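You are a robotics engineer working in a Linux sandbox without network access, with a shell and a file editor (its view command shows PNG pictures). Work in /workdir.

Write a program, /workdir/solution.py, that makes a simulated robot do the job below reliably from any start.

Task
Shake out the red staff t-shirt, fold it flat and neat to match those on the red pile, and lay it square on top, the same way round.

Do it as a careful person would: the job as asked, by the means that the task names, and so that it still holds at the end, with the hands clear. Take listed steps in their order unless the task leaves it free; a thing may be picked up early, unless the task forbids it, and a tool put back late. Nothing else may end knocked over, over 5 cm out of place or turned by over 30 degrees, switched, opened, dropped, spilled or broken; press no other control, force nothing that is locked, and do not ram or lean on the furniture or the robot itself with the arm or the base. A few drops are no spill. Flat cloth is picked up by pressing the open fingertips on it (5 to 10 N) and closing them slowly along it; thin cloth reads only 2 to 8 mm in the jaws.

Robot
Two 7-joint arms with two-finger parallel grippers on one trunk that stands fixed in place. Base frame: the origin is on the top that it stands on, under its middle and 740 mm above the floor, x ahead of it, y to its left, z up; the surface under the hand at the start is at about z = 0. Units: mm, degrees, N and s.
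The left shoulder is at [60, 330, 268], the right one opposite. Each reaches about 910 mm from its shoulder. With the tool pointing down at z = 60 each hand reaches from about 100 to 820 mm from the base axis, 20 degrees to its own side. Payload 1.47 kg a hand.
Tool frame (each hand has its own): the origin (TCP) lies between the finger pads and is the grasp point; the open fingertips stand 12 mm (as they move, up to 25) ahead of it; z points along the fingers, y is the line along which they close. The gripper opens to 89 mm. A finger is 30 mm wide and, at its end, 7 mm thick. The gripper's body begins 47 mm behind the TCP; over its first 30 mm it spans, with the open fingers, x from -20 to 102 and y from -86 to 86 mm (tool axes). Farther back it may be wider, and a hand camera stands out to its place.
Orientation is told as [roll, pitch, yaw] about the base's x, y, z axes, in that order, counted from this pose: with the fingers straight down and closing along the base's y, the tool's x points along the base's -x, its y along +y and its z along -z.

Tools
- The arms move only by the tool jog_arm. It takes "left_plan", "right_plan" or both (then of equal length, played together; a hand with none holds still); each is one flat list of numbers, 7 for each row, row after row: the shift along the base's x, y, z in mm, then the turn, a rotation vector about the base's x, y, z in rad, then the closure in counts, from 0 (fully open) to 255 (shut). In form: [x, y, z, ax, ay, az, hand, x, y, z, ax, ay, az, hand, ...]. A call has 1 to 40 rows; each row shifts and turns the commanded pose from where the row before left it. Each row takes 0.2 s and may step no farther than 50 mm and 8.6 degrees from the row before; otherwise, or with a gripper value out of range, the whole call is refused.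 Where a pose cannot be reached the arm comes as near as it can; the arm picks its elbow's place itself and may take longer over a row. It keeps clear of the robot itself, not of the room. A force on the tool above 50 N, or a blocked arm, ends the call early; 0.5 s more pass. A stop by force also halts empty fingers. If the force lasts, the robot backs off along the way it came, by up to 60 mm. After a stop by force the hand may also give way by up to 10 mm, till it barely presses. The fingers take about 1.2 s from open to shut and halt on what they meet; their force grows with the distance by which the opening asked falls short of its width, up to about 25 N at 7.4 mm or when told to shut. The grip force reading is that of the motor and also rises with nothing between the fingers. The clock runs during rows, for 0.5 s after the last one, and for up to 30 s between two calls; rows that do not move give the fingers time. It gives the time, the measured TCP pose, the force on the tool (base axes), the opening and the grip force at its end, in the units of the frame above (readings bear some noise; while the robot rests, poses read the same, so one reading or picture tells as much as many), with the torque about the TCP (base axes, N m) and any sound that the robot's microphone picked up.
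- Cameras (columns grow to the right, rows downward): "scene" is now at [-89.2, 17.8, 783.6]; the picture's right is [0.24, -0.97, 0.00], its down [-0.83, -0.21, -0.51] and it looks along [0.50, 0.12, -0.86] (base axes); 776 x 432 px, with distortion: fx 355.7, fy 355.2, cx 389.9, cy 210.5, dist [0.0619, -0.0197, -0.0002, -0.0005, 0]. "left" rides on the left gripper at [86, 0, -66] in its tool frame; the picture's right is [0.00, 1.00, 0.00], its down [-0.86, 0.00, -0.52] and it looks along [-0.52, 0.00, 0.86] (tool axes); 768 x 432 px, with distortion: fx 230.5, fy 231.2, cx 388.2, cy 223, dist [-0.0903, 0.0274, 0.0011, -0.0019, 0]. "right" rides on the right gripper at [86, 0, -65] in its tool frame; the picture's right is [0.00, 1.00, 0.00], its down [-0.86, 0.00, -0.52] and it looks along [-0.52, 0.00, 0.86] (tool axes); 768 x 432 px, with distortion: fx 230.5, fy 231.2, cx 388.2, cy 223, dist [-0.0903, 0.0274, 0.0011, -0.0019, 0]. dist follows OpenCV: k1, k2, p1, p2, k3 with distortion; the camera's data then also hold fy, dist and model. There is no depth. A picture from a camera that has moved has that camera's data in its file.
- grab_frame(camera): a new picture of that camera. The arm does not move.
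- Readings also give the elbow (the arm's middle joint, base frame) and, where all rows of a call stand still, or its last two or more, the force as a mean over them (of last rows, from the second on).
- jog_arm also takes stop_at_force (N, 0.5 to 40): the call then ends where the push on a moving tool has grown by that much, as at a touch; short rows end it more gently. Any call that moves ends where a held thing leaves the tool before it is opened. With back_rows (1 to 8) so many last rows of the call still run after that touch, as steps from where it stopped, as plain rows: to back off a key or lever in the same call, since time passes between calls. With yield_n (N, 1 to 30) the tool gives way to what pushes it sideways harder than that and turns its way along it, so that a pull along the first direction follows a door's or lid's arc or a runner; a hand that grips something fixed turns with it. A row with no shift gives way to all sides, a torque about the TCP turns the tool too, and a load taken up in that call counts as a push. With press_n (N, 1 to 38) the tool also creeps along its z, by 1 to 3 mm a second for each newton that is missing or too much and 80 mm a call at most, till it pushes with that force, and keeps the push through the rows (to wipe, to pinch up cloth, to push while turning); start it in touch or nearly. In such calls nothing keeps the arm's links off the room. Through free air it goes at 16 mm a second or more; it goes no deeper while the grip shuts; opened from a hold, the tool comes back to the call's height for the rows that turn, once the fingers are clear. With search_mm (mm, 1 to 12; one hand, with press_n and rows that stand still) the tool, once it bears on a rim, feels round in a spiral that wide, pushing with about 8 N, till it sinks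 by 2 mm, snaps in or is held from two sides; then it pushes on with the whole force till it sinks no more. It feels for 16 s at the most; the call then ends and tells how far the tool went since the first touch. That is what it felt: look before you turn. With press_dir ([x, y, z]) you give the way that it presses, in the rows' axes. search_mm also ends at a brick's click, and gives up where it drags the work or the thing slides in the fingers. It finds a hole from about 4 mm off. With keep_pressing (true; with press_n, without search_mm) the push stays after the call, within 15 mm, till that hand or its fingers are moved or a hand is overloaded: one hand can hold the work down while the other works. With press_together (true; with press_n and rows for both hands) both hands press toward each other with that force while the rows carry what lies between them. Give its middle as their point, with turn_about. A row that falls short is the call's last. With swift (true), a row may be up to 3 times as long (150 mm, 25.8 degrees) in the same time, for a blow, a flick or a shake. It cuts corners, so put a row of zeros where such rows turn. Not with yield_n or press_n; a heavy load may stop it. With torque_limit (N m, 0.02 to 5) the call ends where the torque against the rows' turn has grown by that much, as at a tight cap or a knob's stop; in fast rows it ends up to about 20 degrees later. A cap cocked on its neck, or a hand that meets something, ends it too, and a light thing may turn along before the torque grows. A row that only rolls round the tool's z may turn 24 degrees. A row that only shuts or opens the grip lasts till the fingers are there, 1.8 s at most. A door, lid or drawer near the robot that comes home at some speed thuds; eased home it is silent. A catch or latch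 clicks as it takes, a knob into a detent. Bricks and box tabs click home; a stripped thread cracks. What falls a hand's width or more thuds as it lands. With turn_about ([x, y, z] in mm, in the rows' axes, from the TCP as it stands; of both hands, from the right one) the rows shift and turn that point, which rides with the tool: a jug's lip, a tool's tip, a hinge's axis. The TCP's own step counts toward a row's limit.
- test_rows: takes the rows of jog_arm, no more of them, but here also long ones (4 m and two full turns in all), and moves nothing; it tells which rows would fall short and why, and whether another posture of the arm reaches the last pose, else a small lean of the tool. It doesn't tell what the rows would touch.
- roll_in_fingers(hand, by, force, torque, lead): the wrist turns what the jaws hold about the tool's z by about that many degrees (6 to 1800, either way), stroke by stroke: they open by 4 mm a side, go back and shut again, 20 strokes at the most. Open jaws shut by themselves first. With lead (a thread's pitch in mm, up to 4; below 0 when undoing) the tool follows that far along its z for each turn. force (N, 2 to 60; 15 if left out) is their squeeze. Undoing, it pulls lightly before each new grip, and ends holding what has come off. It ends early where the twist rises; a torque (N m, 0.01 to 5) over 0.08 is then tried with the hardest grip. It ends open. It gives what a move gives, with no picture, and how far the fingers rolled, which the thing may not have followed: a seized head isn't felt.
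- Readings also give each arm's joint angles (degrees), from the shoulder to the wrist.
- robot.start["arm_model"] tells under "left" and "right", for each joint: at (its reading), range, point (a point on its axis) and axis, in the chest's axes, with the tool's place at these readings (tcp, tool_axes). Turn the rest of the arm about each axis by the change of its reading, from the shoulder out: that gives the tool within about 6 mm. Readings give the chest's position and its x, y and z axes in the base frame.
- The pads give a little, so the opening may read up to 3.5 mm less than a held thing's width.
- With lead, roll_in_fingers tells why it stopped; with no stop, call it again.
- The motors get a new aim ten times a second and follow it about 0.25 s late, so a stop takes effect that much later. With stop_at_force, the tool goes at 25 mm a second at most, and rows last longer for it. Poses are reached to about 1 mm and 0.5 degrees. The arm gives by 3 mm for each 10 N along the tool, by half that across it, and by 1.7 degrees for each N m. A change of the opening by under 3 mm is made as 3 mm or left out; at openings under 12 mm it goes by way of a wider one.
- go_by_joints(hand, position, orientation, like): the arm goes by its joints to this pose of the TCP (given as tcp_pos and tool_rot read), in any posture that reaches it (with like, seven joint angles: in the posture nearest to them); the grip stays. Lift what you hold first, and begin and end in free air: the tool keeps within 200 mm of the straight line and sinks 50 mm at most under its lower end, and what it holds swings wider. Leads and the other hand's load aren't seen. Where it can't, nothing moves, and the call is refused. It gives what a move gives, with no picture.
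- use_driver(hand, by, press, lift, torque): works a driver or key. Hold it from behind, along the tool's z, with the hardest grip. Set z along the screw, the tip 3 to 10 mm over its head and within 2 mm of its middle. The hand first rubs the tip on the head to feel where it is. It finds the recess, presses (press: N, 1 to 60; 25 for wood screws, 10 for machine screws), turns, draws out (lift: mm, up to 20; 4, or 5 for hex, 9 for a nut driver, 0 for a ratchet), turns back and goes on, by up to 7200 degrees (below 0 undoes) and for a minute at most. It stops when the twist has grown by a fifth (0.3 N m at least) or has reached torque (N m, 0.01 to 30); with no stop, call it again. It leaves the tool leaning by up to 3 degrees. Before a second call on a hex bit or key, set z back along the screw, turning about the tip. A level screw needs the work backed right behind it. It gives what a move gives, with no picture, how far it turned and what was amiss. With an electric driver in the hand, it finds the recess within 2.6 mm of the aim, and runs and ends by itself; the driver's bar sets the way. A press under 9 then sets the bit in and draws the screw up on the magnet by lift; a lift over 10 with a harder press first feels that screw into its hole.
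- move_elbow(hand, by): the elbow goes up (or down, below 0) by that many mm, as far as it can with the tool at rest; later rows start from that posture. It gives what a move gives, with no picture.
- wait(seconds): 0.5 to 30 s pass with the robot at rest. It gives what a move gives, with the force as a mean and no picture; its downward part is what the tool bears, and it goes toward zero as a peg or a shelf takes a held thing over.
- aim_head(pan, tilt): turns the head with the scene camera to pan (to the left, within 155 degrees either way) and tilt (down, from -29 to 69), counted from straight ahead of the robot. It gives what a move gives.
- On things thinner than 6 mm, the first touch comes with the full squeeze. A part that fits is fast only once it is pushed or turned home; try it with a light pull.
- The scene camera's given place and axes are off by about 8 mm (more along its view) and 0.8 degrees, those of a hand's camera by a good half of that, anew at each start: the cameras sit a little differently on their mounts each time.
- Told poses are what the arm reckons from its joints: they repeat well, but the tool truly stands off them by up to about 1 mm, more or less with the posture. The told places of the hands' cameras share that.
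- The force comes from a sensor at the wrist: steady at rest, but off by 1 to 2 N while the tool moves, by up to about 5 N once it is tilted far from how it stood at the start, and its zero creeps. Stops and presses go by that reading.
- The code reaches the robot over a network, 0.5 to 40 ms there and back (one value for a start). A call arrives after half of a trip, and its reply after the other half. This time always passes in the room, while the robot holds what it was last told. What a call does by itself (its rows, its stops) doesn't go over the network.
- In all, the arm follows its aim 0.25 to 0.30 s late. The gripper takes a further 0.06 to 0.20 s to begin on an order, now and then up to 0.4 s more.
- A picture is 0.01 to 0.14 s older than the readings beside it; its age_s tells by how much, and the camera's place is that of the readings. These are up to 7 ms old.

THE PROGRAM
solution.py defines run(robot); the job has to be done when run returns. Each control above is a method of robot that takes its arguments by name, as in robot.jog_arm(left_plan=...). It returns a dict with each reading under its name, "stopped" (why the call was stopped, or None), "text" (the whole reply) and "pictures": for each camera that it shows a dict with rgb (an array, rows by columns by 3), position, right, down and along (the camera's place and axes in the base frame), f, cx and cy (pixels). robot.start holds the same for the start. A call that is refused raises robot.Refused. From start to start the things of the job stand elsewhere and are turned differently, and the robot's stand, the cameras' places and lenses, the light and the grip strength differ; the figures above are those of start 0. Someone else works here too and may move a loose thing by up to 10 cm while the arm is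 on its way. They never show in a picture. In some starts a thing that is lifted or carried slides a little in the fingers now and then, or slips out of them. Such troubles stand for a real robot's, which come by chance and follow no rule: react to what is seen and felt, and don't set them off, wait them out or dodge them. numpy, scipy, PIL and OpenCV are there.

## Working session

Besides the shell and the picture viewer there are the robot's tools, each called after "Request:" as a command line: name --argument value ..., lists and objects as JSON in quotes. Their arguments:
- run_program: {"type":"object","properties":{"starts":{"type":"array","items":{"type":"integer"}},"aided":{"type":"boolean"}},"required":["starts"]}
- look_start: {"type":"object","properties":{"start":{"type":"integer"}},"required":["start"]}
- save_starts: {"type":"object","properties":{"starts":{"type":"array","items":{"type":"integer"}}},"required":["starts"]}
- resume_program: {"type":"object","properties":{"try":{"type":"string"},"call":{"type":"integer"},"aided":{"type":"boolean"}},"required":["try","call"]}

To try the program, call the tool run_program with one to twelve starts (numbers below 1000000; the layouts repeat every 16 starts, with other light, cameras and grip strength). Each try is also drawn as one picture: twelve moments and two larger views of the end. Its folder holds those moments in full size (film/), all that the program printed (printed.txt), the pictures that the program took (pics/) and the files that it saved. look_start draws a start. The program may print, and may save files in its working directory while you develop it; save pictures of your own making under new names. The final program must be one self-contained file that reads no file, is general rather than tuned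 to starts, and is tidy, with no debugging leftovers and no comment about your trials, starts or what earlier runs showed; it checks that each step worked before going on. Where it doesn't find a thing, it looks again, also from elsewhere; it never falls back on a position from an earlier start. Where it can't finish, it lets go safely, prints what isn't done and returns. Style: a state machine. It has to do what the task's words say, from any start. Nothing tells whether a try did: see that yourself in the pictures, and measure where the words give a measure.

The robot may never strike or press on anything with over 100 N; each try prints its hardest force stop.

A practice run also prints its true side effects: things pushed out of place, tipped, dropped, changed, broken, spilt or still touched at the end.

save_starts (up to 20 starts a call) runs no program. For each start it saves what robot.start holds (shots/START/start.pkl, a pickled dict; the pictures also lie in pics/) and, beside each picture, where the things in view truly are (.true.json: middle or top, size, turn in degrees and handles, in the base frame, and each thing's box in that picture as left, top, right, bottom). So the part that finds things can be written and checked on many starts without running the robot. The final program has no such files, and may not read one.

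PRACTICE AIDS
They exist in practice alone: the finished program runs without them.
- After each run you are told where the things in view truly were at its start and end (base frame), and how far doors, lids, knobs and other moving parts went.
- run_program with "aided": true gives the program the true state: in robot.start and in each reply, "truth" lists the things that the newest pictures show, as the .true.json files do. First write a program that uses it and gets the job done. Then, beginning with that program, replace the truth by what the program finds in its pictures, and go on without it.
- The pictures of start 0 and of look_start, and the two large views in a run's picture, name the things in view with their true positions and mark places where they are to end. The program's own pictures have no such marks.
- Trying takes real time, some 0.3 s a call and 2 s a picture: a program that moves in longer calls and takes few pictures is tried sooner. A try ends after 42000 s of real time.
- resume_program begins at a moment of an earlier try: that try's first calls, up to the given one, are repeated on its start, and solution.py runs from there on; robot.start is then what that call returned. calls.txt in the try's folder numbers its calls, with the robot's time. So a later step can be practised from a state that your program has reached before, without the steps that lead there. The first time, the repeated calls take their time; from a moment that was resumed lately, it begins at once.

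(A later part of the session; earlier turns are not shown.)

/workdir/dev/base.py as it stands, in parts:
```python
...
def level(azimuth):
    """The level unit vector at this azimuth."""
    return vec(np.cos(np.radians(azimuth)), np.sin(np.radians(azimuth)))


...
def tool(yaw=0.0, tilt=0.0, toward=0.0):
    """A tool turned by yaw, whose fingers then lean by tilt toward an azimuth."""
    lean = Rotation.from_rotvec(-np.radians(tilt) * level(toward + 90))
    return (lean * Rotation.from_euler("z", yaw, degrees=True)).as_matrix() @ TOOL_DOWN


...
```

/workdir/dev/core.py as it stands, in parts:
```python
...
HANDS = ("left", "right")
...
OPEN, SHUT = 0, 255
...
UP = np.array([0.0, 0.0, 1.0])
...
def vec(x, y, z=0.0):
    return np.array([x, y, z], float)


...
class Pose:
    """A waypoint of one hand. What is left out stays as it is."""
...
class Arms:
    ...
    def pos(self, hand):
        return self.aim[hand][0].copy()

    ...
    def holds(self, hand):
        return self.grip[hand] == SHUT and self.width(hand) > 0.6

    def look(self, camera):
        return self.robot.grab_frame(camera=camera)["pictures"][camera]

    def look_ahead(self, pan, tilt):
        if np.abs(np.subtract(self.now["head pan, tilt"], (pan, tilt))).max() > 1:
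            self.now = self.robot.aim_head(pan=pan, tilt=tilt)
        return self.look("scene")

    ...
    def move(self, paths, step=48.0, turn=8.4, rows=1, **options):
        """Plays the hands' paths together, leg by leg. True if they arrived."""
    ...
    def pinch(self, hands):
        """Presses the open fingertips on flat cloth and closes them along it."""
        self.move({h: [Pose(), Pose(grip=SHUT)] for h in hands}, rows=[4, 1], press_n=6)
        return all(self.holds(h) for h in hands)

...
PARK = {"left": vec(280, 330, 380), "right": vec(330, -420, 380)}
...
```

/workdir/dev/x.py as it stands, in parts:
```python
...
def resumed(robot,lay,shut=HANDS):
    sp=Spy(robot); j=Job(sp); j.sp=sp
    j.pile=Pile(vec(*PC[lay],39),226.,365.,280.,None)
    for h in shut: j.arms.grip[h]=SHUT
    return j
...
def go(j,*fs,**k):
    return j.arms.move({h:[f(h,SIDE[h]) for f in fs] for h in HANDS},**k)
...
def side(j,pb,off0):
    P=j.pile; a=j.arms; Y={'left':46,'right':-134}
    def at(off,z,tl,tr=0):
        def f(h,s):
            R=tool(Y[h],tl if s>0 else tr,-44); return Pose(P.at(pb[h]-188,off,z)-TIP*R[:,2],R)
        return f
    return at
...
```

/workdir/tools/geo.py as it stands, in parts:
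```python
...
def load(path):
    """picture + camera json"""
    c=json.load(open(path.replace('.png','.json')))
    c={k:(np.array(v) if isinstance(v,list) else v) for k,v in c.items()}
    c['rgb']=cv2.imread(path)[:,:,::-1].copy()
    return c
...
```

```bash
cd /workdir; cat dev/arms.py dev/job.py dev/x.py dev/exp.py; cat runs/019_start10/solution.py
```

```text
# ------------------------------------------------------------------ motion

class Setback(Exception):
    """A step did not work; the shirt has to be taken up afresh."""


@dataclass
class Pose:
    """A waypoint of one hand. What is left out stays as it is."""
    pos: np.ndarray = None
    rot: np.ndarray = None
    grip: int = None


class Arms:
    """Moves the hands through waypoints and keeps the latest readings."""

    def __init__(self, robot):
        self.robot = robot
        self.now = robot.start
        self.aim = {h: self.measured(h) for h in HANDS}
        self.grip = {h: int(np.clip(255 * (1 - self.width(h) / 89), 0, 255)) for h in HANDS}

    def measured(self, hand):
        rot = Rotation.from_euler("xyz", self.now[hand + "_tool_rot"], degrees=True).as_matrix()
        return np.array(self.now[hand + "_tcp_pos"], float), rot @ TOOL_DOWN

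    def pos(self, hand):
        return self.aim[hand][0].copy()

    def width(self, hand):
        return self.now[hand + "_width"]

    def force(self, hand):
        return np.array(self.now[hand + "_force"], float)

    def holds(self, hand):
        return self.grip[hand] == SHUT and self.width(hand) > 0.6

    def look(self, camera):
        return self.robot.grab_frame(camera=camera)["pictures"][camera]

    def look_ahead(self, pan, tilt):
        if np.abs(np.subtract(self.now["head pan, tilt"], (pan, tilt))).max() > 1:
            self.now = self.robot.aim_head(pan=pan, tilt=tilt)
        return self.look("scene")

    def legs(self, hand, path):
        """The shift, turn and closure of each leg of a path, and the pose at its end."""
        (pos, rot), grip, legs = self.aim[hand], self.grip[hand], []
        for pose in path:
            to_pos = pos if pose.pos is None else pose.pos
            to_rot = rot if pose.rot is None else pose.rot
            grip = grip if pose.grip is None else pose.grip
            legs.append((to_pos - pos, Rotation.from_matrix(to_rot @ rot.T).as_rotvec(), grip))
            pos, rot = to_pos, to_rot
        return legs, (pos, rot)

    def move(self, paths, step=48.0, turn=8.4, rows=1, **options):
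        """Plays the hands' paths together, leg by leg. True if they arrived."""
        plans = {h: self.legs(h, p if isinstance(p, list) else [p]) for h, p in paths.items()}
        counts = np.max([[max(np.linalg.norm(shift) / step, np.degrees(np.linalg.norm(swing)) / turn)
                          for shift, swing, _ in legs] for legs, _ in plans.values()], 0)
        counts = np.maximum(np.ceil(counts), rows).astype(int)
        table = {h: [[*(shift / n), *(swing / n), grip]
                     for (shift, swing, grip), n in zip(legs, counts) for _ in range(n)]
                 for h, (legs, _) in plans.items()}
        for first in range(0, counts.sum(), 40):
            chunk = {h + "_plan": [float(x) for row in table[h][first:first + 40] for x in row] for h in table}
            self.now = self.robot.jog_arm(**chunk, **options)
            if self.now["stopped"]:
                break
        arrived = not self.now["stopped"]
        for hand, (legs, end) in plans.items():
            self.grip[hand] = legs[-1][2]
            pos, rot = self.measured(hand)
            off = (np.linalg.norm(pos - end[0]) > 12
                   or Rotation.from_matrix(rot @ end[1].T).magnitude() > np.radians(5))
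            pressed = "press_n" in options
            self.aim[hand] = (pos, rot) if off or pressed or self.now["stopped"] else end
            arrived = arrived and (pressed or not off)
        return arrived

    def carry(self, paths, **options):
        """Moves with the cloth, and makes sure that it is still held."""
        held = [h for h in HANDS if self.holds(h)]
        arrived = self.move(paths, **options)
        if any(self.grip[h] == SHUT and not self.holds(h) for h in held):
            raise Setback("the shirt slipped out of the fingers")
        return arrived

    def pinch(self, hands):
        """Presses the open fingertips on flat cloth and closes them along it."""
        self.move({h: [Pose(), Pose(grip=SHUT)] for h in hands}, rows=[4, 1], press_n=6)
        return all(self.holds(h) for h in hands)

    def set_posture(self, hand, pos, like):
        self.now = self.robot.go_by_joints(hand=hand, position=list(pos), orientation=[0, 0, 0], like=like)
        self.aim[hand] = self.measured(hand)


# ----------------------------------------------------------------- the job

PARK = {"left": vec(280, 330, 380), "right": vec(330, -420, 380)}
ELBOW_OUT = [50, -45, -25, 122, -18, 100, -150]
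TABLE_GAZE = (0, 55)
CURTAIN_GAZE = (0, 33)
BEFORE_PINCH = 26.0     # height of the TCP at which open fingertips are about to touch flat cloth


class Job:
    """Each state is a method that returns the next state."""

    def __init__(self, robot):
        self.arms = Arms(robot)
        self.pile = None
        self.span = None
        self.corner_tries = 0

    def both(self, waypoints, **options):
        """Carries the shirt along waypoints(hand, side)."""
        return self.arms.carry({h: waypoints(h, SIDE[h]) for h in HANDS}, **options)

    def park(self):
        self.arms.move({h: Pose(PARK[h], tool(), OPEN) for h in HANDS})

    def survey(self):
        arms = self.arms
        for hand in HANDS:
            if abs(arms.now[hand + "_joint angles"][0] - ELBOW_OUT[0]) > 50:
                arms.set_posture(hand, PARK[hand], ELBOW_OUT)
        self.park()
        logo = find_logo(arms.look_ahead(*TABLE_GAZE), vec(450, -50, 30), 500)
        cams = []
        for aside in (90, -90):
            arms.move({"right": Pose(vec(logo[0] - 70, logo[1] - 55 + aside, 390), tool(0, -4))})
            cams.append(arms.look("right"))
        seen = [find_logo(cam, logo, 180) for cam in cams]
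        logo = crossing(cams[0], seen[0], cams[1], seen[1])
        self.pile = find_pile(cams[1], logo)
        return self.grab

    def find_heap(self, cam):
        view = View.flat(cam, vec(380, 0, 55), 0, (300, 400), 3.0)
        heap = loose_cloth(cam, view, self.pile, 8000)
        return None if heap is None else view.centre(heap)

    def grab(self):
        """Takes the heap by its top, on the side away from the pile."""
        arms = self.arms
        heap = self.find_heap(arms.look_ahead(*TABLE_GAZE))
        for height in (118, 90, 60, BEFORE_PINCH):
            arms.move({"right": Pose(vec(heap[0], heap[1], 300), tool(0, -5), OPEN)})
            heap = self.find_heap(arms.look("right"))
            spot = heap + 55 * level(azimuth_of(heap - self.pile.centre) - 10)
            arms.move({"right": [Pose(vec(*spot[:2], 200), tool()), Pose(vec(*spot[:2], height)), Pose(grip=SHUT)]})
            if arms.holds("right"):
                return self.first_corner
        raise Setback("the heap could not be gripped")

    def take_tip(self, hand, tip, inward):
        """Looks closely at a tip of the cloth that lies on the table, and pinches it."""
        arms = self.arms
        for _ in range(2):
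            rot = tool(np.clip(wrap(inward), -35, 35))
            arms.carry({hand: Pose(tip + 20 * level(inward) + 120 * UP, rot, 70)})
            view = View.flat(arms.look(hand), tip, 0, (130, 130), 1.5)
            found = find_tip(view, cloth_of(view), inward + 180, tip)
            if found is None:
                break
            tip, inward = found
            spot = vec(*(tip + 22 * level(inward))[:2], BEFORE_PINCH)
            arms.carry({hand: [Pose(spot + 40 * UP, tool(np.clip(wrap(inward), -35, 35))), Pose(spot)]})
            if arms.pinch([hand]):
                return tip
        raise Setback("a corner could not be pinched")

    def trailing_tip(self, heading):
        """The end of the cloth that was laid down along this heading."""
        cam = self.arms.look_ahead(*TABLE_GAZE)
        view = View.flat(cam, vec(330, 0, 5), 0, (210, 230), 2.0)
        cloth = loose_cloth(cam, view, self.pile, 2000)
        found = None if cloth is None else find_tip(view, cloth, heading + 180)
        if found is None:
            raise Setback("no corner came to lie on the table")
        return found[0], heading + np.clip(wrap(found[1] - heading), -25, 25)

    def first_corner(self):
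        """The shirt hangs from one hand. Its lowest tip, a corner of the hem, goes to the other."""
        arms, heading = self.arms, -40
        start = vec(195, 70, 720)
        end = start + 400 * level(heading) - 380 * UP
        arms.carry({"right": [Pose(vec(290, 50, 450)), Pose(vec(250, 50, 720), tool(0, 55, 45)),
                              Pose(start, tool(0, 55, 60)), Pose(), Pose(end, tool(0, 10, 45)),
                              Pose(end + 40 * level(heading))]}, rows=[1, 1, 1, 2, 1, 1])
        tip = self.take_tip("left", *self.trailing_tip(heading))
        held = arms.pos("right")
        self.span = np.linalg.norm((held - tip)[:2]) + held[2] - 110
        self.corner_tries = 0
        return self.second_corner

    def second_corner(self):
        """The shirt hangs stretched between the hands. The right one changes over to its lowest tip."""
        arms, span = self.arms, self.span
        top = 900 - 0.7 * span
        aside = {"left": 0.44 * span, "right": -0.56 * span}
        raised = {"left": 0, "right": 50}
        if arms.pos("left")[2] < 100:
            arms.carry({"left": Pose(vec(300, 100, 250)), "right": Pose(vec(400, -250, 480))})
        self.both(lambda h, s: [Pose(vec(x, aside[h], z + raised[h]), tool(0, tilt)) for x, z, tilt in
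                                ((240, top, 0), (190, top, 0), (490, top - 285, 0), (520, top - 285, 0))])
        tip = self.trailing_tip(0)
        drop = self.pile.at(0, 0, 100)
        arms.carry({"right": [Pose(drop), Pose(grip=60), Pose(drop + vec(-40, 0, 130))]})
        self.take_tip("right", *tip)
        self.corner_tries += 1
        return self.shake_out

    def stretch(self, least, most):
        """Parts the hands until the cloth between them is taut. Gives their distance."""
        arms = self.arms
        pull = lambda: (arms.force("right") - arms.force("left"))[1] / 2
        slack, span = pull(), least
        while span < most and pull() - slack < 3:
            step = 25 if span < 450 else 35
            span += step
            self.both(lambda h, s: Pose(arms.pos(h) + vec(0, s * step / 2)))
        return span

    def shake_out(self):
        """Holds the shirt up, shakes it, and sees whether it hangs by its hem."""
        arms = self.arms
        arms.carry({"left": [Pose(vec(400, 220, 350), tool(40, 10)), Pose(vec(330, 185, 760), tool(70, 55))],
                    "right": [Pose(vec(330, -130, 350), tool(-40, 10)), Pose(vec(330, -185, 760), tool(-70, 55))]})
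        self.span = self.stretch(370, 700)
        if self.span < 500:
            up = {h: arms.pos(h) for h in HANDS}
            self.both(lambda h, s: [Pose(up[h] - 110 * UP), Pose(), Pose(up[h]), Pose()] * 2, step=150, swift=True)
            fill, front = hangs_open(arms.look_ahead(*CURTAIN_GAZE), up["left"], up["right"])
            print("hang", self.span, round(fill, 2), front)
            if fill > 0.9 and front:
                return self.spread_top
        if self.corner_tries >= 3:
            raise Setback("the shirt would not hang open")
        return self.second_corner

    def spread_top(self):
        """Lays the upper half of the shirt on the table, face up, with the collar toward the robot."""
        arms, heading, half = self.arms, -12, self.span / 2 - 8
        start = vec(205, -5)

        def over(s, ahead, z, tilt):
            return Pose(start + ahead * level(heading) + s * half * level(heading + 90) + z * UP,
                        tool(heading + 70 * s, tilt))
        self.both(lambda h, s: [over(s, 0, 700, 45), over(s, 30, 620, 35), over(s, 360, 350, 20), over(s, 300, 130, 0)])
        arms.move({h: [Pose(grip=80), Pose(arms.pos(h) + vec(-20, 50 * SIDE[h], 150), grip=OPEN)] for h in HANDS})
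        return self.take_shoulders
"""helpers for resumed experiments"""
import sys
sys.path[:0]=['/workdir/dev','/workdir/tools']
from core import *
from exp import Spy,log,drive
PC={'A':(538,-194),'B':(574,-229),'C':(538,-265),'D':(467,-265),'E':(503,-229)}
def resumed(robot,lay,shut=HANDS):
    sp=Spy(robot); j=Job(sp); j.sp=sp
    j.pile=Pile(vec(*PC[lay],39),226.,365.,280.,None)
    for h in shut: j.arms.grip[h]=SHUT
    return j
def pair(c,heading,half,z,yaw,grip=None,lean_in=0):
    def f(h,s):
        p=vec(c[0],c[1],z)+s*half*level(heading+90)
        y=heading+(yaw[h] if isinstance(yaw,dict) else s*yaw)
        R=reaching(h,p,y)
        if lean_in: R=tool(0,lean_in,heading-90*s)@TOOL_DOWN.T@R
        return Pose(p,R,grip)
    return f
def go(j,*fs,**k):
    return j.arms.move({h:[f(h,SIDE[h]) for f in fs] for h in HANDS},**k)
def tipped(h,tip,yaw,least=0,az=None):
    R=reaching(h,tip+25*UP,yaw,least)
    return Pose(tip-TIP*R[:,2],R)
def slay(j,off,half,Lh,bh=290,bf=-20,be=282):
    P=j.pile; a=j.arms
    def at(b,z,zr=0): return lambda h,s: tipped(h,P.at(b-188,off+s*half,z-39+(zr if s<0 else 0)),46+70*s)
    go(j,at(bh+30,Lh+70),at(bh+15,Lh+15),at(bh-20,Lh-10),at(bf,Lh-(bh-bf)+20),at(bf+20,Lh-(bh-bf)-5),at(be-70,80,20),at(be,14,39))
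def side(j,pb,off0):
    P=j.pile; a=j.arms; Y={'left':46,'right':-134}
    def at(off,z,tl,tr=0):
        def f(h,s):
            R=tool(Y[h],tl if s>0 else tr,-44); return Pose(P.at(pb[h]-188,off,z)-TIP*R[:,2],R)
        return f
    return at
def along(j,off,half,yaw=70):
    P=j.pile
    def at(b,z,bl=None,zl=None):
        def f(h,s):
            bb,zz=(b if bl is None or s<0 else bl),(z if zl is None or s<0 else zl)
            return tipped(h,P.at(bb-188,off+s*half,zz-39),46+yaw*s)
        return f
    return at
def ba(j,p):
    d=p-j.pile.centre; return round(float(d@level(226))+188),round(float(d@level(136)))
def logo_from(j,b,off,z=40):
    a=j.arms; P=j.pile
    a.move({'right':Pose(P.at(b-188,off,290)+vec(-20,0),tool(-10,-10)),'left':Pose(P.at(-100,480,200))})
    L=find_logo(a.look('right'),vec(*P.at(b-188,off)[:2],z),110); log('logo',ba(j,L)); return ba(j,L)
"""dev wrapper: logging, truth"""
import sys,time
sys.path[:0]=['/workdir/tools']
import numpy as np
from lib0 import log,which,aim,lean
class Spy:
    def __init__(s,r): s.r=r; s.start=r.start; s.T=None; s.t=0; s.npic=3
    def __getattr__(s,n):
        f=getattr(s.r,n)
        def g(**k):
            d=f(**k)
            if n=='grab_frame':
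                t=d.get('truth') or []
                t=t.get('things',t) if isinstance(t,dict) else t
                t=[x for x in t if x['name'].startswith('red')]
                if t: s.T=t=t[0]; log('  pic',k['camera'],'own',np.array(t['own_corners']).astype(int).tolist(),'neck',np.array(t['neck']).astype(int).tolist(),'top',t['top_z'],'corners',np.array(t['corners']).astype(int).tolist())
                else: log('  pic',k['camera'])
            elif n!='test_rows':
                s.t=d['time']; I=lambda x:[int(round(v)) for v in x]
                log(f"{n[:3]} t={d['time']}",*[f"{h[0].upper()}{I(d[h+'_tcp_pos'])}{I(d[h+'_tool_rot'])} F{d[h+'_force']} w{d[h+'_width']}" for h in('left','right')],d['stopped'] or '')
                last=d['text'].splitlines()[-1]
                if 'short' in last or 'reach' in last: log('   !!',last[:300])
            return d
        return g
def drive(job,state,most=30):
    for _ in range(most):
        if state is None: break
        log('==',state.__name__)
        try: state=state()
        except Exception as e:
            import traceback; log(traceback.format_exc()); print('END in',state.__name__,repr(e)); break
import sys
sys.path.insert(0,'/workdir/dev')
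from x import *
def run(robot):
    j=resumed(robot,'E'); a=j.arms; P=j.pile
    for h in HANDS: a.aim[h]=(vec(330,220*SIDE[h],760),a.aim[h][1])
    at=along(j,129,195)
    go(j,at(195,700),at(205,655),at(340,520),at(315,485),at(-110,120,zl=100),at(-135,60,zl=30),step=40)
    a.move({h:[Pose(grip=100),Pose(a.pos(h)+vec(0,0,120))] for h in HANDS})
    a.look_ahead(-10,55)
    b,off=logo_from(j,211,129)
    S={'left':P.at(b-111-188,off+198,-39),'right':P.at(b-111-188,off-208,0)}; Y={'left':136,'right':-44}
    a.move({h:[Pose(S[h]+150*UP,tool(Y[h]),110),Pose(S[h]+28*UP)] for h in HANDS})
    a.look('left'); a.look('right')
    if not a.pinch(HANDS): return
    at=along(j,110,200,90)
    go(j,at(150,200),at(250,440))
    pull=lambda:(a.force('right')-a.force('left'))@level(136)/2
    half=200; slack=pull()
    while half<230 and pull()-slack<2:
        half+=7; go(j,along(j,110,half,90)(250,440))
    log('half',half)
    a.look_ahead(-15,45)
    at=along(j,110,half-3,90)
    go(j,at(385,440),at(380,395,385,395),at(320,350,355,350),at(50,85,85,85),at(25,55,25,16),step=35)
    a.move({h:[Pose(grip=120),Pose(a.pos(h)+vec(0,0,100)+30*level(46))] for h in HANDS})
    a.look_ahead(-10,55)
    logo_from(j,125,110)
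```

```bash
cd /workdir; cat tools/pv.py tools/mont.py; python tools/pv.py viz/a.png 3 40 E 1.0 330,380,60 runs/019_start10/pics/032_scene.png runs/019_start10/pics/037_scene.png runs/019_start10/pics/039_right.png runs/019_start10/pics/059_scene.png runs/019_start10/pics/061_right.png; python tools/mont.py viz/b.png 2 1 'runs/019_start10/pics/0[356][479]_scene.png' runs/019_start10/pics/061_right.png; ls runs/019_start10/film
```

```text
import sys,glob,cv2,numpy as np
sys.path[:0]=['/workdir/tools','/workdir/dev']
from geo import load
from x import *
# usage: pv.py out cols z layout|x,y,az scale reachS,reachT[,offT] files...   view in pile axes (collar down), pile outline drawn
def pv(g,z,pc,sc=1.5,reach=(250,230,0)):
    c=load(g); P=Pile(vec(pc[0],pc[1],z),pc[2] if len(pc)>2 else 226.,372,286,None); o=reach[2] if len(reach)>2 else 0
    v=View(c,P.at(0,o),level(P.azimuth),-level(P.azimuth-90),reach[:2],1/sc)
    im=np.clip((v.rgb-4)*1.25,0,255).astype(np.uint8)[:,:,::-1].copy()
    px=lambda s,t:(int((reach[1]-t+o)*sc),int((reach[0]+s)*sc))
    ov=im.copy(); cv2.polylines(ov,[np.array([px(-186,143),px(-186,-143),px(153,-143),px(186,-70),px(186,70),px(153,143)])],True,(0,255,0),1)
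    for s in range(-200,201,100):
        for t in range(-200,501,100): cv2.drawMarker(ov,px(s,t),(0,255,255),0,8)
    im=cv2.addWeighted(im,.4,ov,.6,0); p=g.split('/')
    cv2.putText(im,p[1].split('start')[-1]+'/'+p[-1][:-4],(4,14),0,0.5,(0,255,255),1); return im
def sheet(ims,cols,out):
    H,W=ims[0].shape[:2]; rows=(len(ims)+cols-1)//cols; M=np.zeros((rows*H,cols*W,3),np.uint8)
    for k,i in enumerate(ims): M[k//cols*H:k//cols*H+H,k%cols*W:k%cols*W+W]=i
    cv2.imwrite(out,M,[1,90]); print(M.shape)
if __name__=='__main__':
    out,cols,z,lay,sc,reach=sys.argv[1:7]
    pc=PC[lay] if lay in PC else list(map(float,lay.split(',')))
    sheet([pv(g,float(z),pc,float(sc),tuple(map(int,reach.split(',')))) for a in sys.argv[7:] for g in sorted(glob.glob(a))],int(cols),out)
import sys,cv2,numpy as np,glob,os
# usage: mont.py out cols scale files...   (file may carry :x0,y0,x1,y1 crop and :r for 180 turn)
out,cols,sc=sys.argv[1],int(sys.argv[2]),float(sys.argv[3])
ims=[]
for a in sys.argv[4:]:
    f,*o=a.split(':')
    for g in sorted(glob.glob(f)):
        im=cv2.imread(g)
        for x in o:
            if x=='r': im=im[::-1,::-1]
            else:
                x0,y0,x1,y1=map(int,x.split(',')); im=im[y0:y1,x0:x1]
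        im=cv2.resize(im,None,fx=sc,fy=sc,interpolation=cv2.INTER_CUBIC if sc>1 else cv2.INTER_AREA)
        p=g.split('/'); cv2.putText(im,(p[1].split('start')[-1]+'/' if len(p)>2 else '')+os.path.basename(g)[:-4],(4,14),0,0.5,(0,255,255),1)
        ims.append(im)
H=max(i.shape[0] for i in ims);W=max(i.shape[1] for i in ims)
rows=(len(ims)+cols-1)//cols
M=np.zeros((rows*H,cols*W,3),np.uint8)
for k,i in enumerate(ims): M[k//cols*H:k//cols*H+i.shape[0],k%cols*W:k%cols*W+i.shape[1]]=i
cv2.imwrite(out,M,[1,90]); print(M.shape)
(1322, 2283, 3)
(864, 1552, 3)
00_44s.png
01_44s.png
02_51s.png
03_55s.png
04_60s.png
05_67s.png
06_67s.png
07_73s.png
08_75s.png
09_80s.png
10_84s.png
11_86s.png
```

View /workdir/runs/019_start10/film.png

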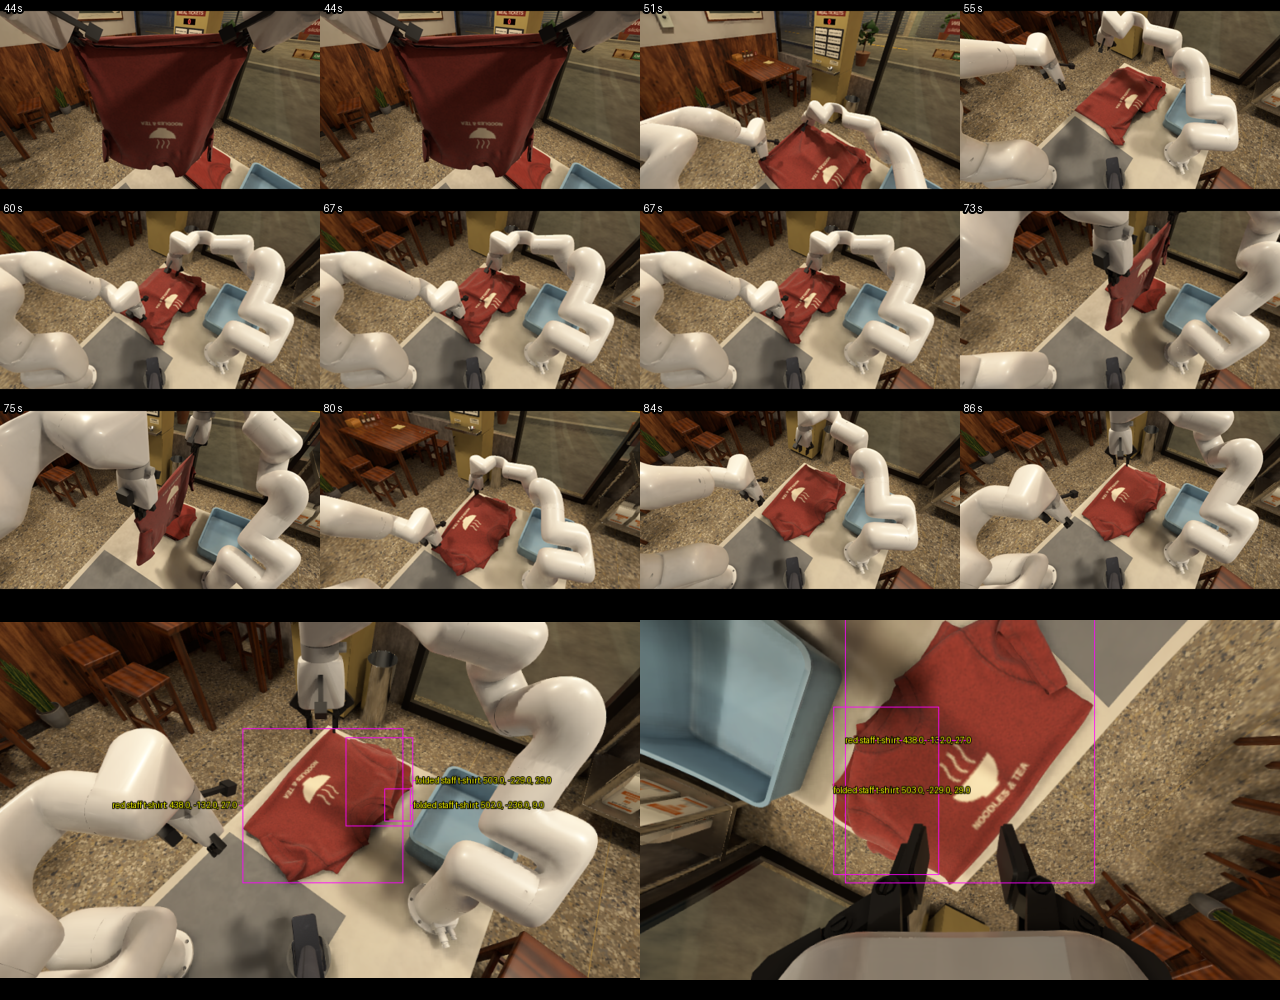

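View /workdir/viz/a.png

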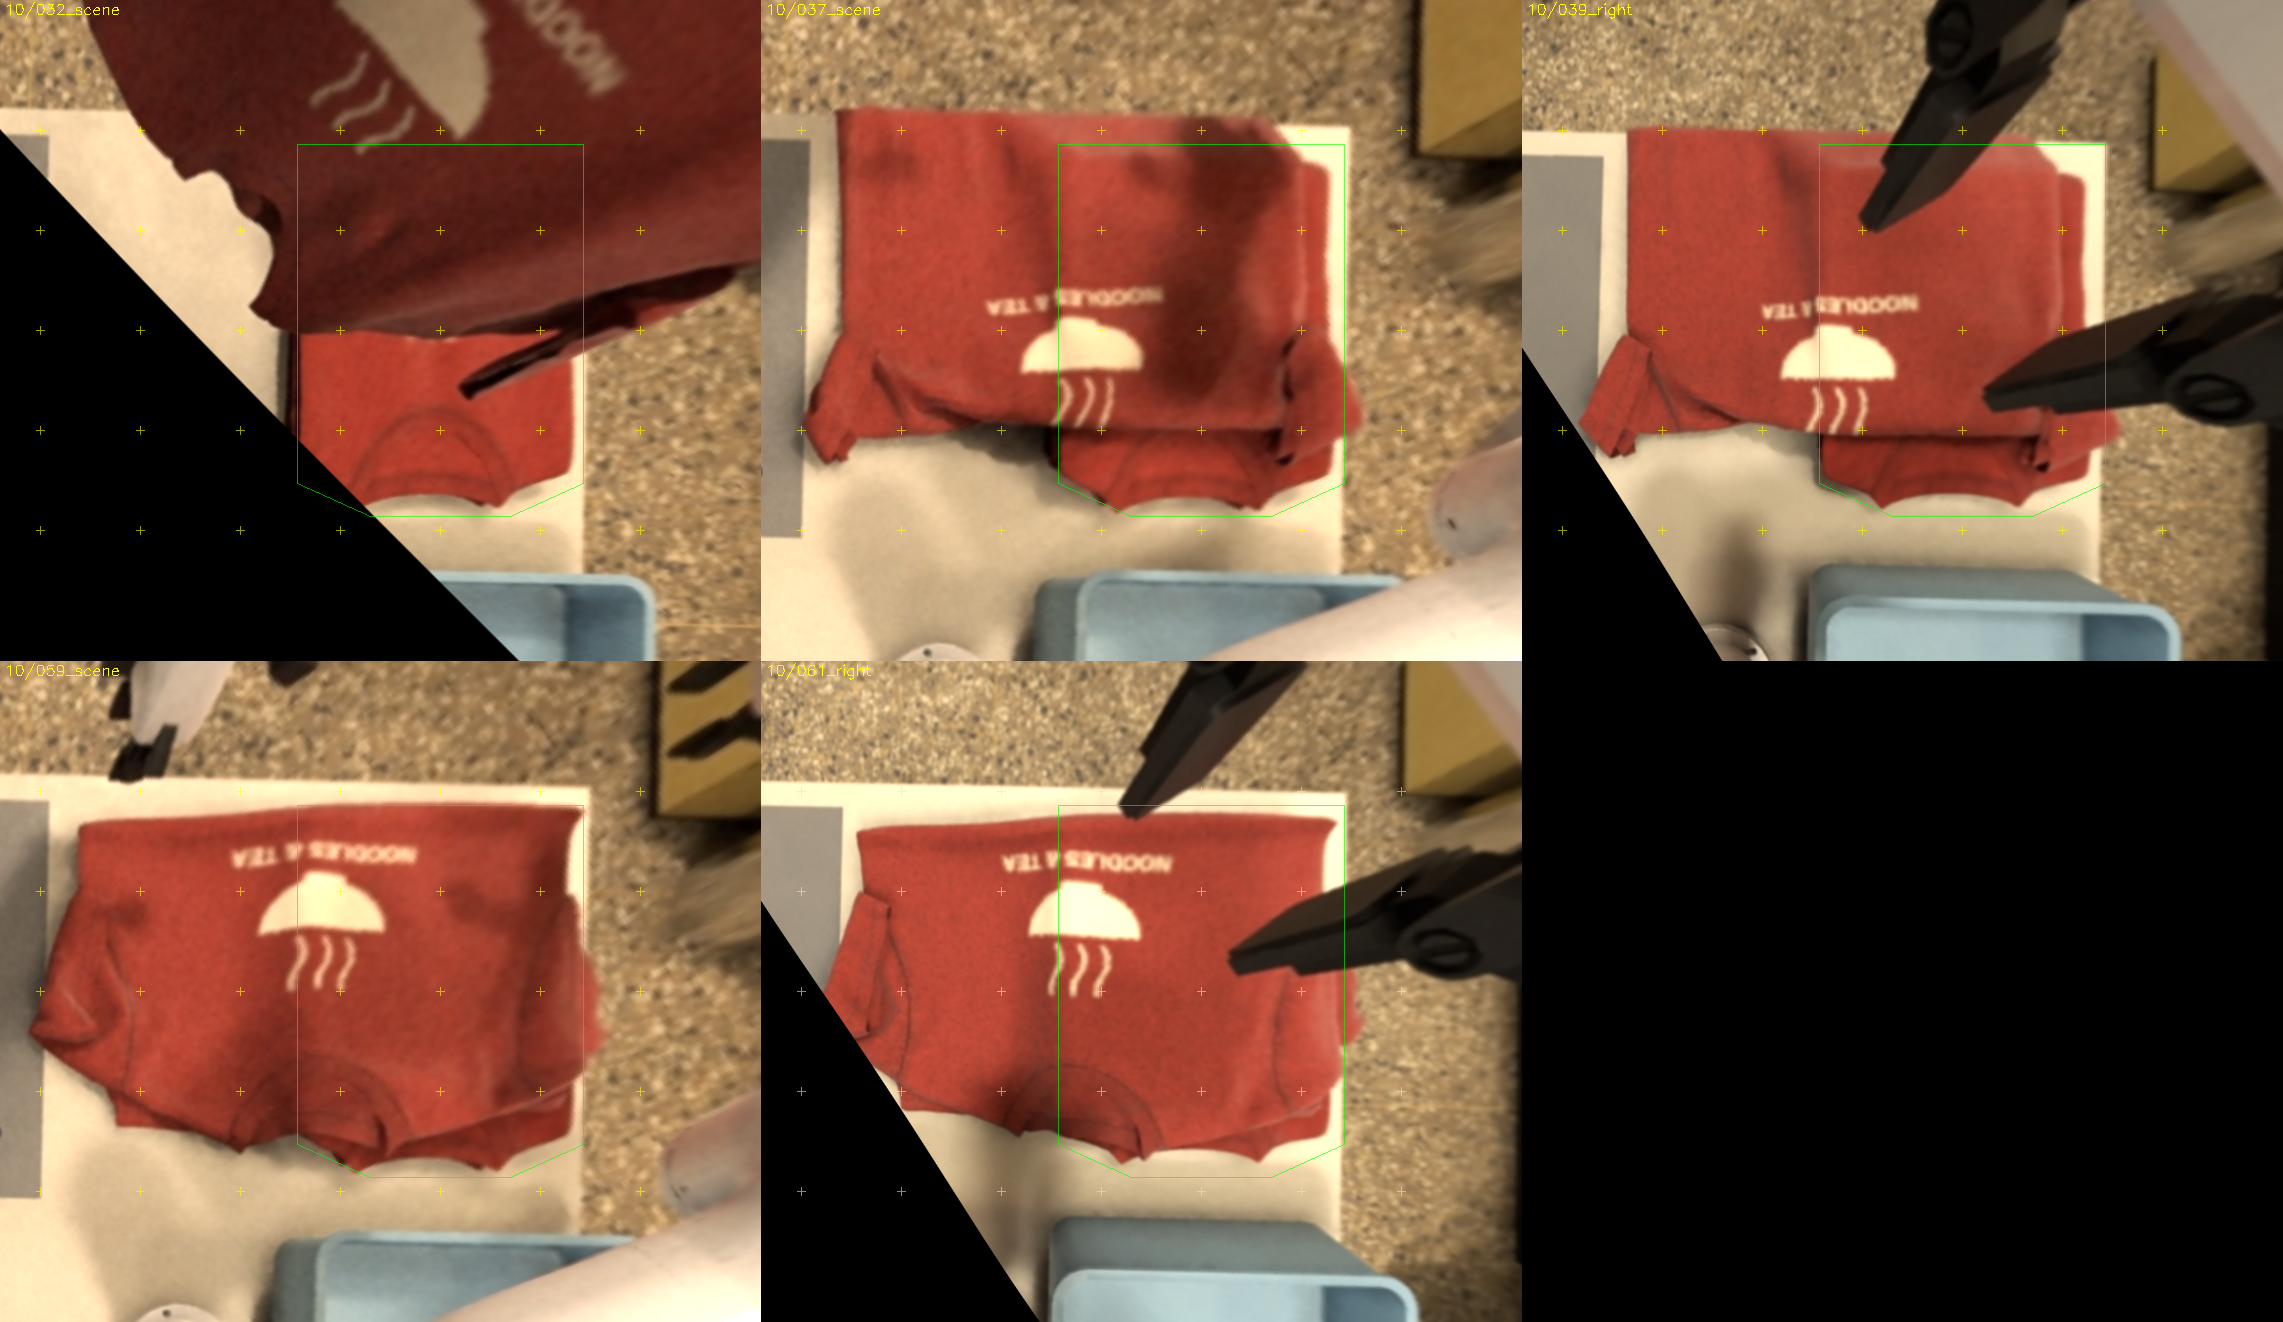

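```bash
cd /workdir; cat runs/018_start10/solution.py; cat runs/018_start10/log.txt; cat runs/018_start10/printed.txt | tail; ls runs/018_start10/pics; cat tools/k2.py | head -60
```

```text
import sys
sys.path.insert(0,'/workdir/dev')
from x import *
def run(robot):
    j=resumed(robot,'E',()); a=j.arms; P=j.pile
    S={'left':vec(431,5),'right':vec(248,-137)}; Y={'left':38,'right':-142}
    a.move({h:[Pose(S[h]+150*UP,tool(Y[h]),85),Pose(S[h]+34*UP)] for h in HANDS})
    a.look('left'); a.look('right')
    if not a.pinch(HANDS): return
    d=np.linalg.norm(S['left']-S['right']); pb={'left':22,'right':22+d}
    at=side(j,pb,269)
    go(j,at(200,200,10),at(110,450,40),at(130,560,50))
    a.look_ahead(-10,40); a.look('right')
    if not all(a.holds(h) for h in HANDS): return
    go(j,at(110,500,50),at(-70,360,55),at(-185,245,60),step=35); a.look('scene')
    go(j,at(-120,240,60),at(80,85,35,20),at(125,18,30,30),step=35)
    a.look('scene')
    a.move({h:[Pose(grip=150),Pose(a.pos(h)+vec(0,0,60)+50*level(136))] for h in HANDS})
    a.move({'left':Pose(P.at(-150,400,250),tool(46)),'right':Pose(P.at(0,0,330)+vec(-60,0),tool(-30))})
    a.look('right'); a.move({'right':Pose(PARK['right'],tool())}); a.look_ahead(-15,52)
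jog t=81.7 L[431, 4, 34][0, 0, 38] F[0.1, 0.0, 0.1] w59.2 R[248, -138, 33][0, 0, -142] F[-0.4, 0.0, 1.8] w60.2 
  pic left own [[541, -371, 41], [263, -164, 1], [261, 79, 10], [585, -261, 52]] neck [321, -201, 35] top 84.0 corners [[279, 104, 6], [192, -55, 2], [500, -381, 47], [671, -221, 51]]
  pic right own [[541, -371, 41], [263, -164, 1], [261, 79, 10], [585, -261, 52]] neck [321, -201, 35] top 84.0 corners [[279, 104, 6], [192, -55, 2], [500, -381, 47], [671, -221, 51]]
jog t=85.4 L[432, 3, 30][0, 0, 38] F[0.6, -0.5, 6.5] w4.5 R[249, -136, 34][0, 0, -142] F[0.2, 0.5, 5.6] w5.1 
jog t=89.1 L[510, -4, 612][-50, 0, 46] F[-1.1, -0.8, 0.8] w3.8 R[364, -188, 612][0, 0, -134] F[0.1, 0.0, 0.0] w4.8 
aim t=90.3 L[510, -5, 611][-50, 0, 46] F[-1.1, -0.8, 0.8] w3.8 R[364, -188, 612][0, 0, -134] F[0.3, 0.2, 0.0] w4.8 
  pic scene own [[401, -134, 176], [357, -165, 539], [384, -66, 397], [473, -89, 179]] neck [378, -181, 516] top 613.0 corners [[333, -189, 569], [348, -229, 571], [614, -42, 287], [538, 7, 599]]
  pic right own [[402, -136, 176], [357, -165, 539], [385, -66, 397], [474, -91, 179]] neck [378, -181, 516] top 613.0 corners [[333, -189, 569], [348, -229, 571], [615, -43, 287], [538, 7, 599]]
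jog t=94.0 L[735, -221, 294][-60, 0, 46] F[-1.8, -0.9, 1.6] w3.8 R[590, -405, 309][0, 0, -134] F[-0.1, 0.4, 0.4] w4.8 
  pic scene own [[479, -240, 41], [583, -383, 236], [599, -283, 93], [550, -194, 46]] neck [602, -399, 215] top 309.0 corners [[649, -145, 61], [478, -227, 41], [575, -447, 268], [788, -223, 179]]
jog t=97.3 L[519, -13, 76][-30, 0, 46] F[-0.5, -1.0, 1.8] w3.8 R[357, -182, 79][30, 0, -134] F[0.7, 0.1, 1.4] w4.8 
  pic scene own [[478, -240, 41], [403, -210, 45], [536, -229, 54], [550, -194, 43]] neck [426, -233, 58] top 85.0 corners [[544, 2, 61], [339, -213, 61], [529, -373, 46], [746, -200, 14]]
jog t=99.9 L[484, 22, 135][-30, 0, 46] F[-0.2, -0.1, 1.2] w36.8 R[322, -147, 139][30, 0, -134] F[-0.2, 0.3, 0.8] w36.8 
jog t=103.0 L[319, 159, 286][0, 0, 46] F[0.4, 0.1, 0.2] w36.8 R[443, -230, 369][0, 0, -30] F[-0.7, 0.1, 0.5] w36.8 
  pic right own [[478, -240, 41], [403, -210, 45], [537, -229, 54], [550, -194, 44]] neck [428, -235, 58] top 83.0 corners [[541, 4, 51], [340, -198, 71], [529, -374, 45], [746, -201, 13]]
jog t=104.6 L[320, 158, 286][0, 0, 46] F[0.0, 0.1, -0.1] w36.8 R[329, -422, 380][0, 0, 0] F[-0.4, 0.1, 0.8] w36.8 
aim t=105.7 L[320, 158, 286][0, 0, 46] F[0.2, 0.0, 0.1] w36.8 R[330, -422, 380][0, 0, 0] F[0.0, 0.5, 0.6] w36.8 
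  pic scene own [[478, -240, 41], [403, -210, 45], [537, -229, 54], [550, -194, 44]] neck [428, -235, 58] top 83.0 corners [[541, 4, 51], [340, -198, 71], [529, -374, 45], [746, -201, 13]]
060_scene.json
060_scene.png
062_left.json
062_left.png
063_right.json
063_right.png
068_scene.json
068_scene.png
069_right.json
069_right.png
071_scene.json
071_scene.png
073_scene.json
073_scene.png
077_right.json
077_right.png
080_scene.json
080_scene.png
import sys; sys.path[:0]=['/workdir/tools','/workdir/dev']
from kin import *; from x import *
A=arms(0)
print(np.degrees(A['left'].lim).round().tolist())
def best(a,q,tip,yaw,tilts,az):
    for t in tilts:
        R=tool(yaw,t,az); q2,w=a.track(q,tip-25*R[:,2],R)
        if w[0]<2 and w[1]<1.5: return q2,t,0
    return q2,t,w[0]
for h,yaw,b in(('left',46,22),('left',226,22),('right',-134,265),('right',46,265)):
  for T,pc in PC.items():
    P=Pile(vec(*pc,39),226.,365.,280.,None); a=A[h]; q=a.q0.copy()
    for y in np.linspace(0,yaw,5): q,w=a.track(q,P.at(b-188,269,100),tool(y))
    out=''; t=0
    for off,z in((269,-39),(200,250),(70,510),(-40,400),(-140,285),(0,150),(140,10)):
        tip=P.at(b-188,off,z)
        az=-44 if h=='left' else azimuth_of(tip-vec(60,-330))
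        q,t,e=best(a,q,tip,yaw,range(max(0,t-40),101,10),az)
        out+=f' {t}'+(f'!{e:.0f}' if e else '')
    print(h,yaw,T,out)
```

```bash
cd /workdir; python tools/pv.py viz/a.png 2 40 E 1.5 260,260,0 runs/018_start10/pics/*_right.png; python tools/mont.py viz/b.png 4 0.5 'runs/018_start10/film/*.png'; python - <<'E'
import json
d=json.load(open('shots/10/pics/'+sorted(__import__('os').listdir('shots/10/pics'))[-1])) if False else None
import glob
for f in glob.glob('shots/10/pics/*scene*.true.json'): print(open(f).read()[:3000])
E
```

```text
(1562, 1562, 3)
(600, 1280, 3)
{"time_s": 0.0, "things": [{"name": "red staff t-shirt", "centre": [352.0, 38.0, 46.0], "corners": [[230.0, 43.0, 70.0], [342.0, -101.0, 15.0], [476.0, 45.0, 5.0], [406.0, 153.0, 10.0]], "top_z": 141.0, "own_corners": [[388.0, -63.0, 2.0], [379.0, -27.0, 1.0], [447.0, -5.0, 30.0], [436.0, -14.0, 4.0]], "lies_open": 0.12, "neck": [328.0, 96.0, 79.0], "box": [380, 169, 481, 247]}, {"name": "folded staff t-shirt", "centre": [503.0, -229.0, 29.0], "size": [286.0, 372.0, 20.0], "yaw": 136.0, "tilt": 0, "foot_top_z": [20.0, 39.0], "box": [457, 120, 624, 255]}, {"name": "folded staff t-shirt", "centre": [502.0, -236.0, 9.0], "size": [286.0, 372.0, 20.0], "yaw": 134.0, "tilt": 0, "foot_top_z": [-4.0, 22.0], "box": [457, 156, 610, 255]}, {"name": "laundry basket", "centre": [251.0, -499.0, 45.0], "size": [310.0, 240.0, 90.0], "yaw": 135.0, "tilt": 0, "foot_top_z": [0.0, 90.0], "box": [571, 218, 797, 386]}]}
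```

View /workdir/viz/a.png

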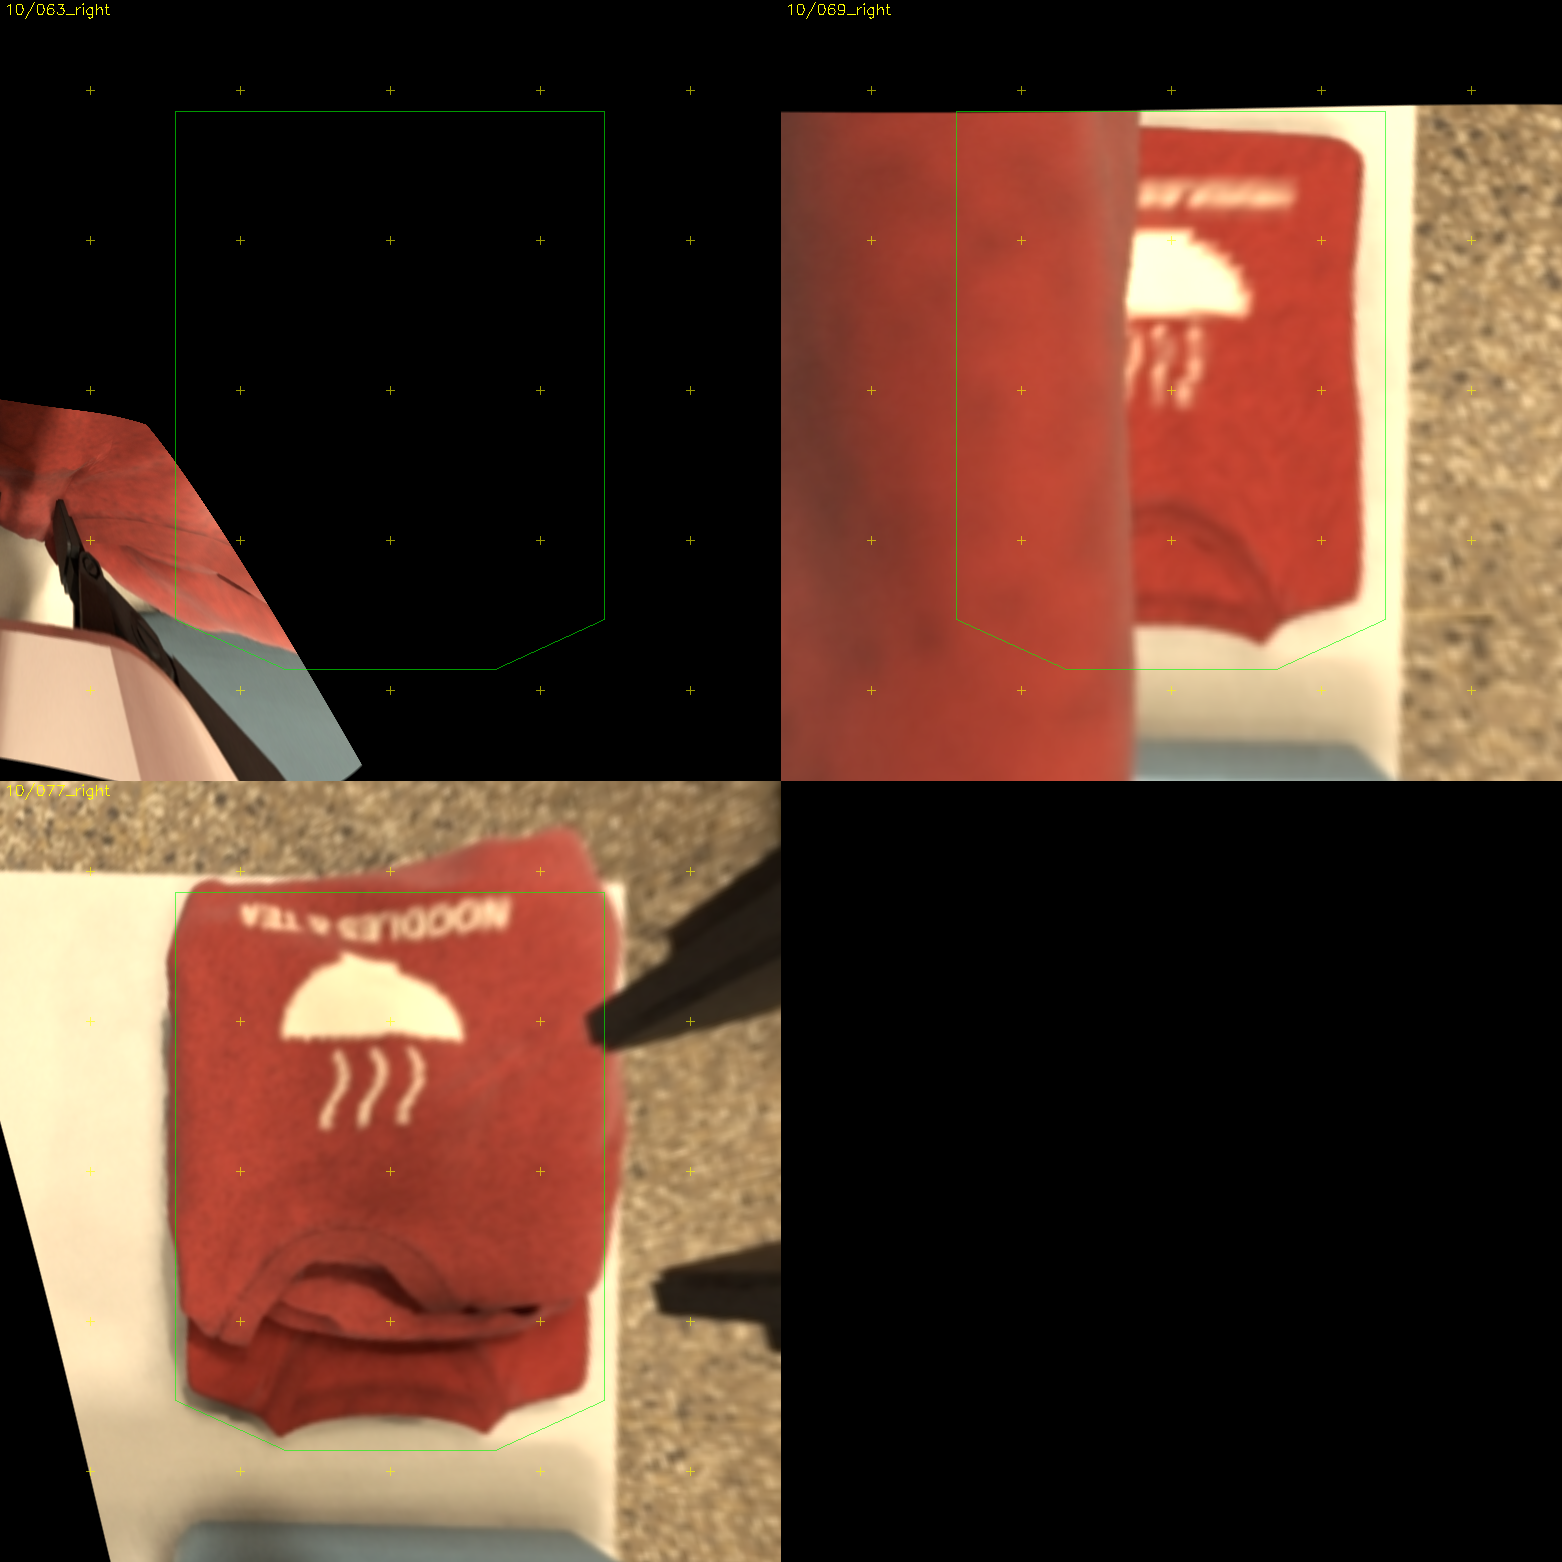

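```bash
cd /workdir
cat > solution.py <<'E'
import sys
sys.path.insert(0,'/workdir/dev')
from x import *
def run(robot):
    j=resumed(robot,'E',()); a=j.arms; P=j.pile
    S={'left':P.at(45-188,270,-39),'right':P.at(277-188,270,-39)}; Y={'left':46,'right':-134}
    a.move({h:[Pose(S[h]+200*UP,tool(Y[h]),85),Pose(S[h]+34*UP)] for h in HANDS})
    a.look('left'); a.look('right')
    if not a.pinch(HANDS): return
    d=np.linalg.norm(S['left']-S['right']); pb={'left':28,'right':28+d}
    at=side(j,pb,269)
    go(j,at(200,200,10),at(110,450,40),at(130,560,50))
    a.look_ahead(-10,40); a.look('right')
    if not all(a.holds(h) for h in HANDS): return
    go(j,at(110,500,50),at(-70,360,55),at(-185,245,60),step=35); a.look('scene')
    go(j,at(-120,240,60),at(80,85,35,20),at(125,18,30,30),step=35)
    a.look('scene')
    a.move({h:[Pose(grip=150),Pose(a.pos(h)+vec(0,0,60)+50*level(136))] for h in HANDS})
    a.move({'left':Pose(P.at(-150,400,250),tool(46)),'right':Pose(P.at(0,0,330)+vec(-60,0),tool(-30),OPEN)})
    a.look('right'); a.move({'right':Pose(PARK['right'],tool())}); a.look_ahead(-15,52)
E
```

```text
(no output)
```

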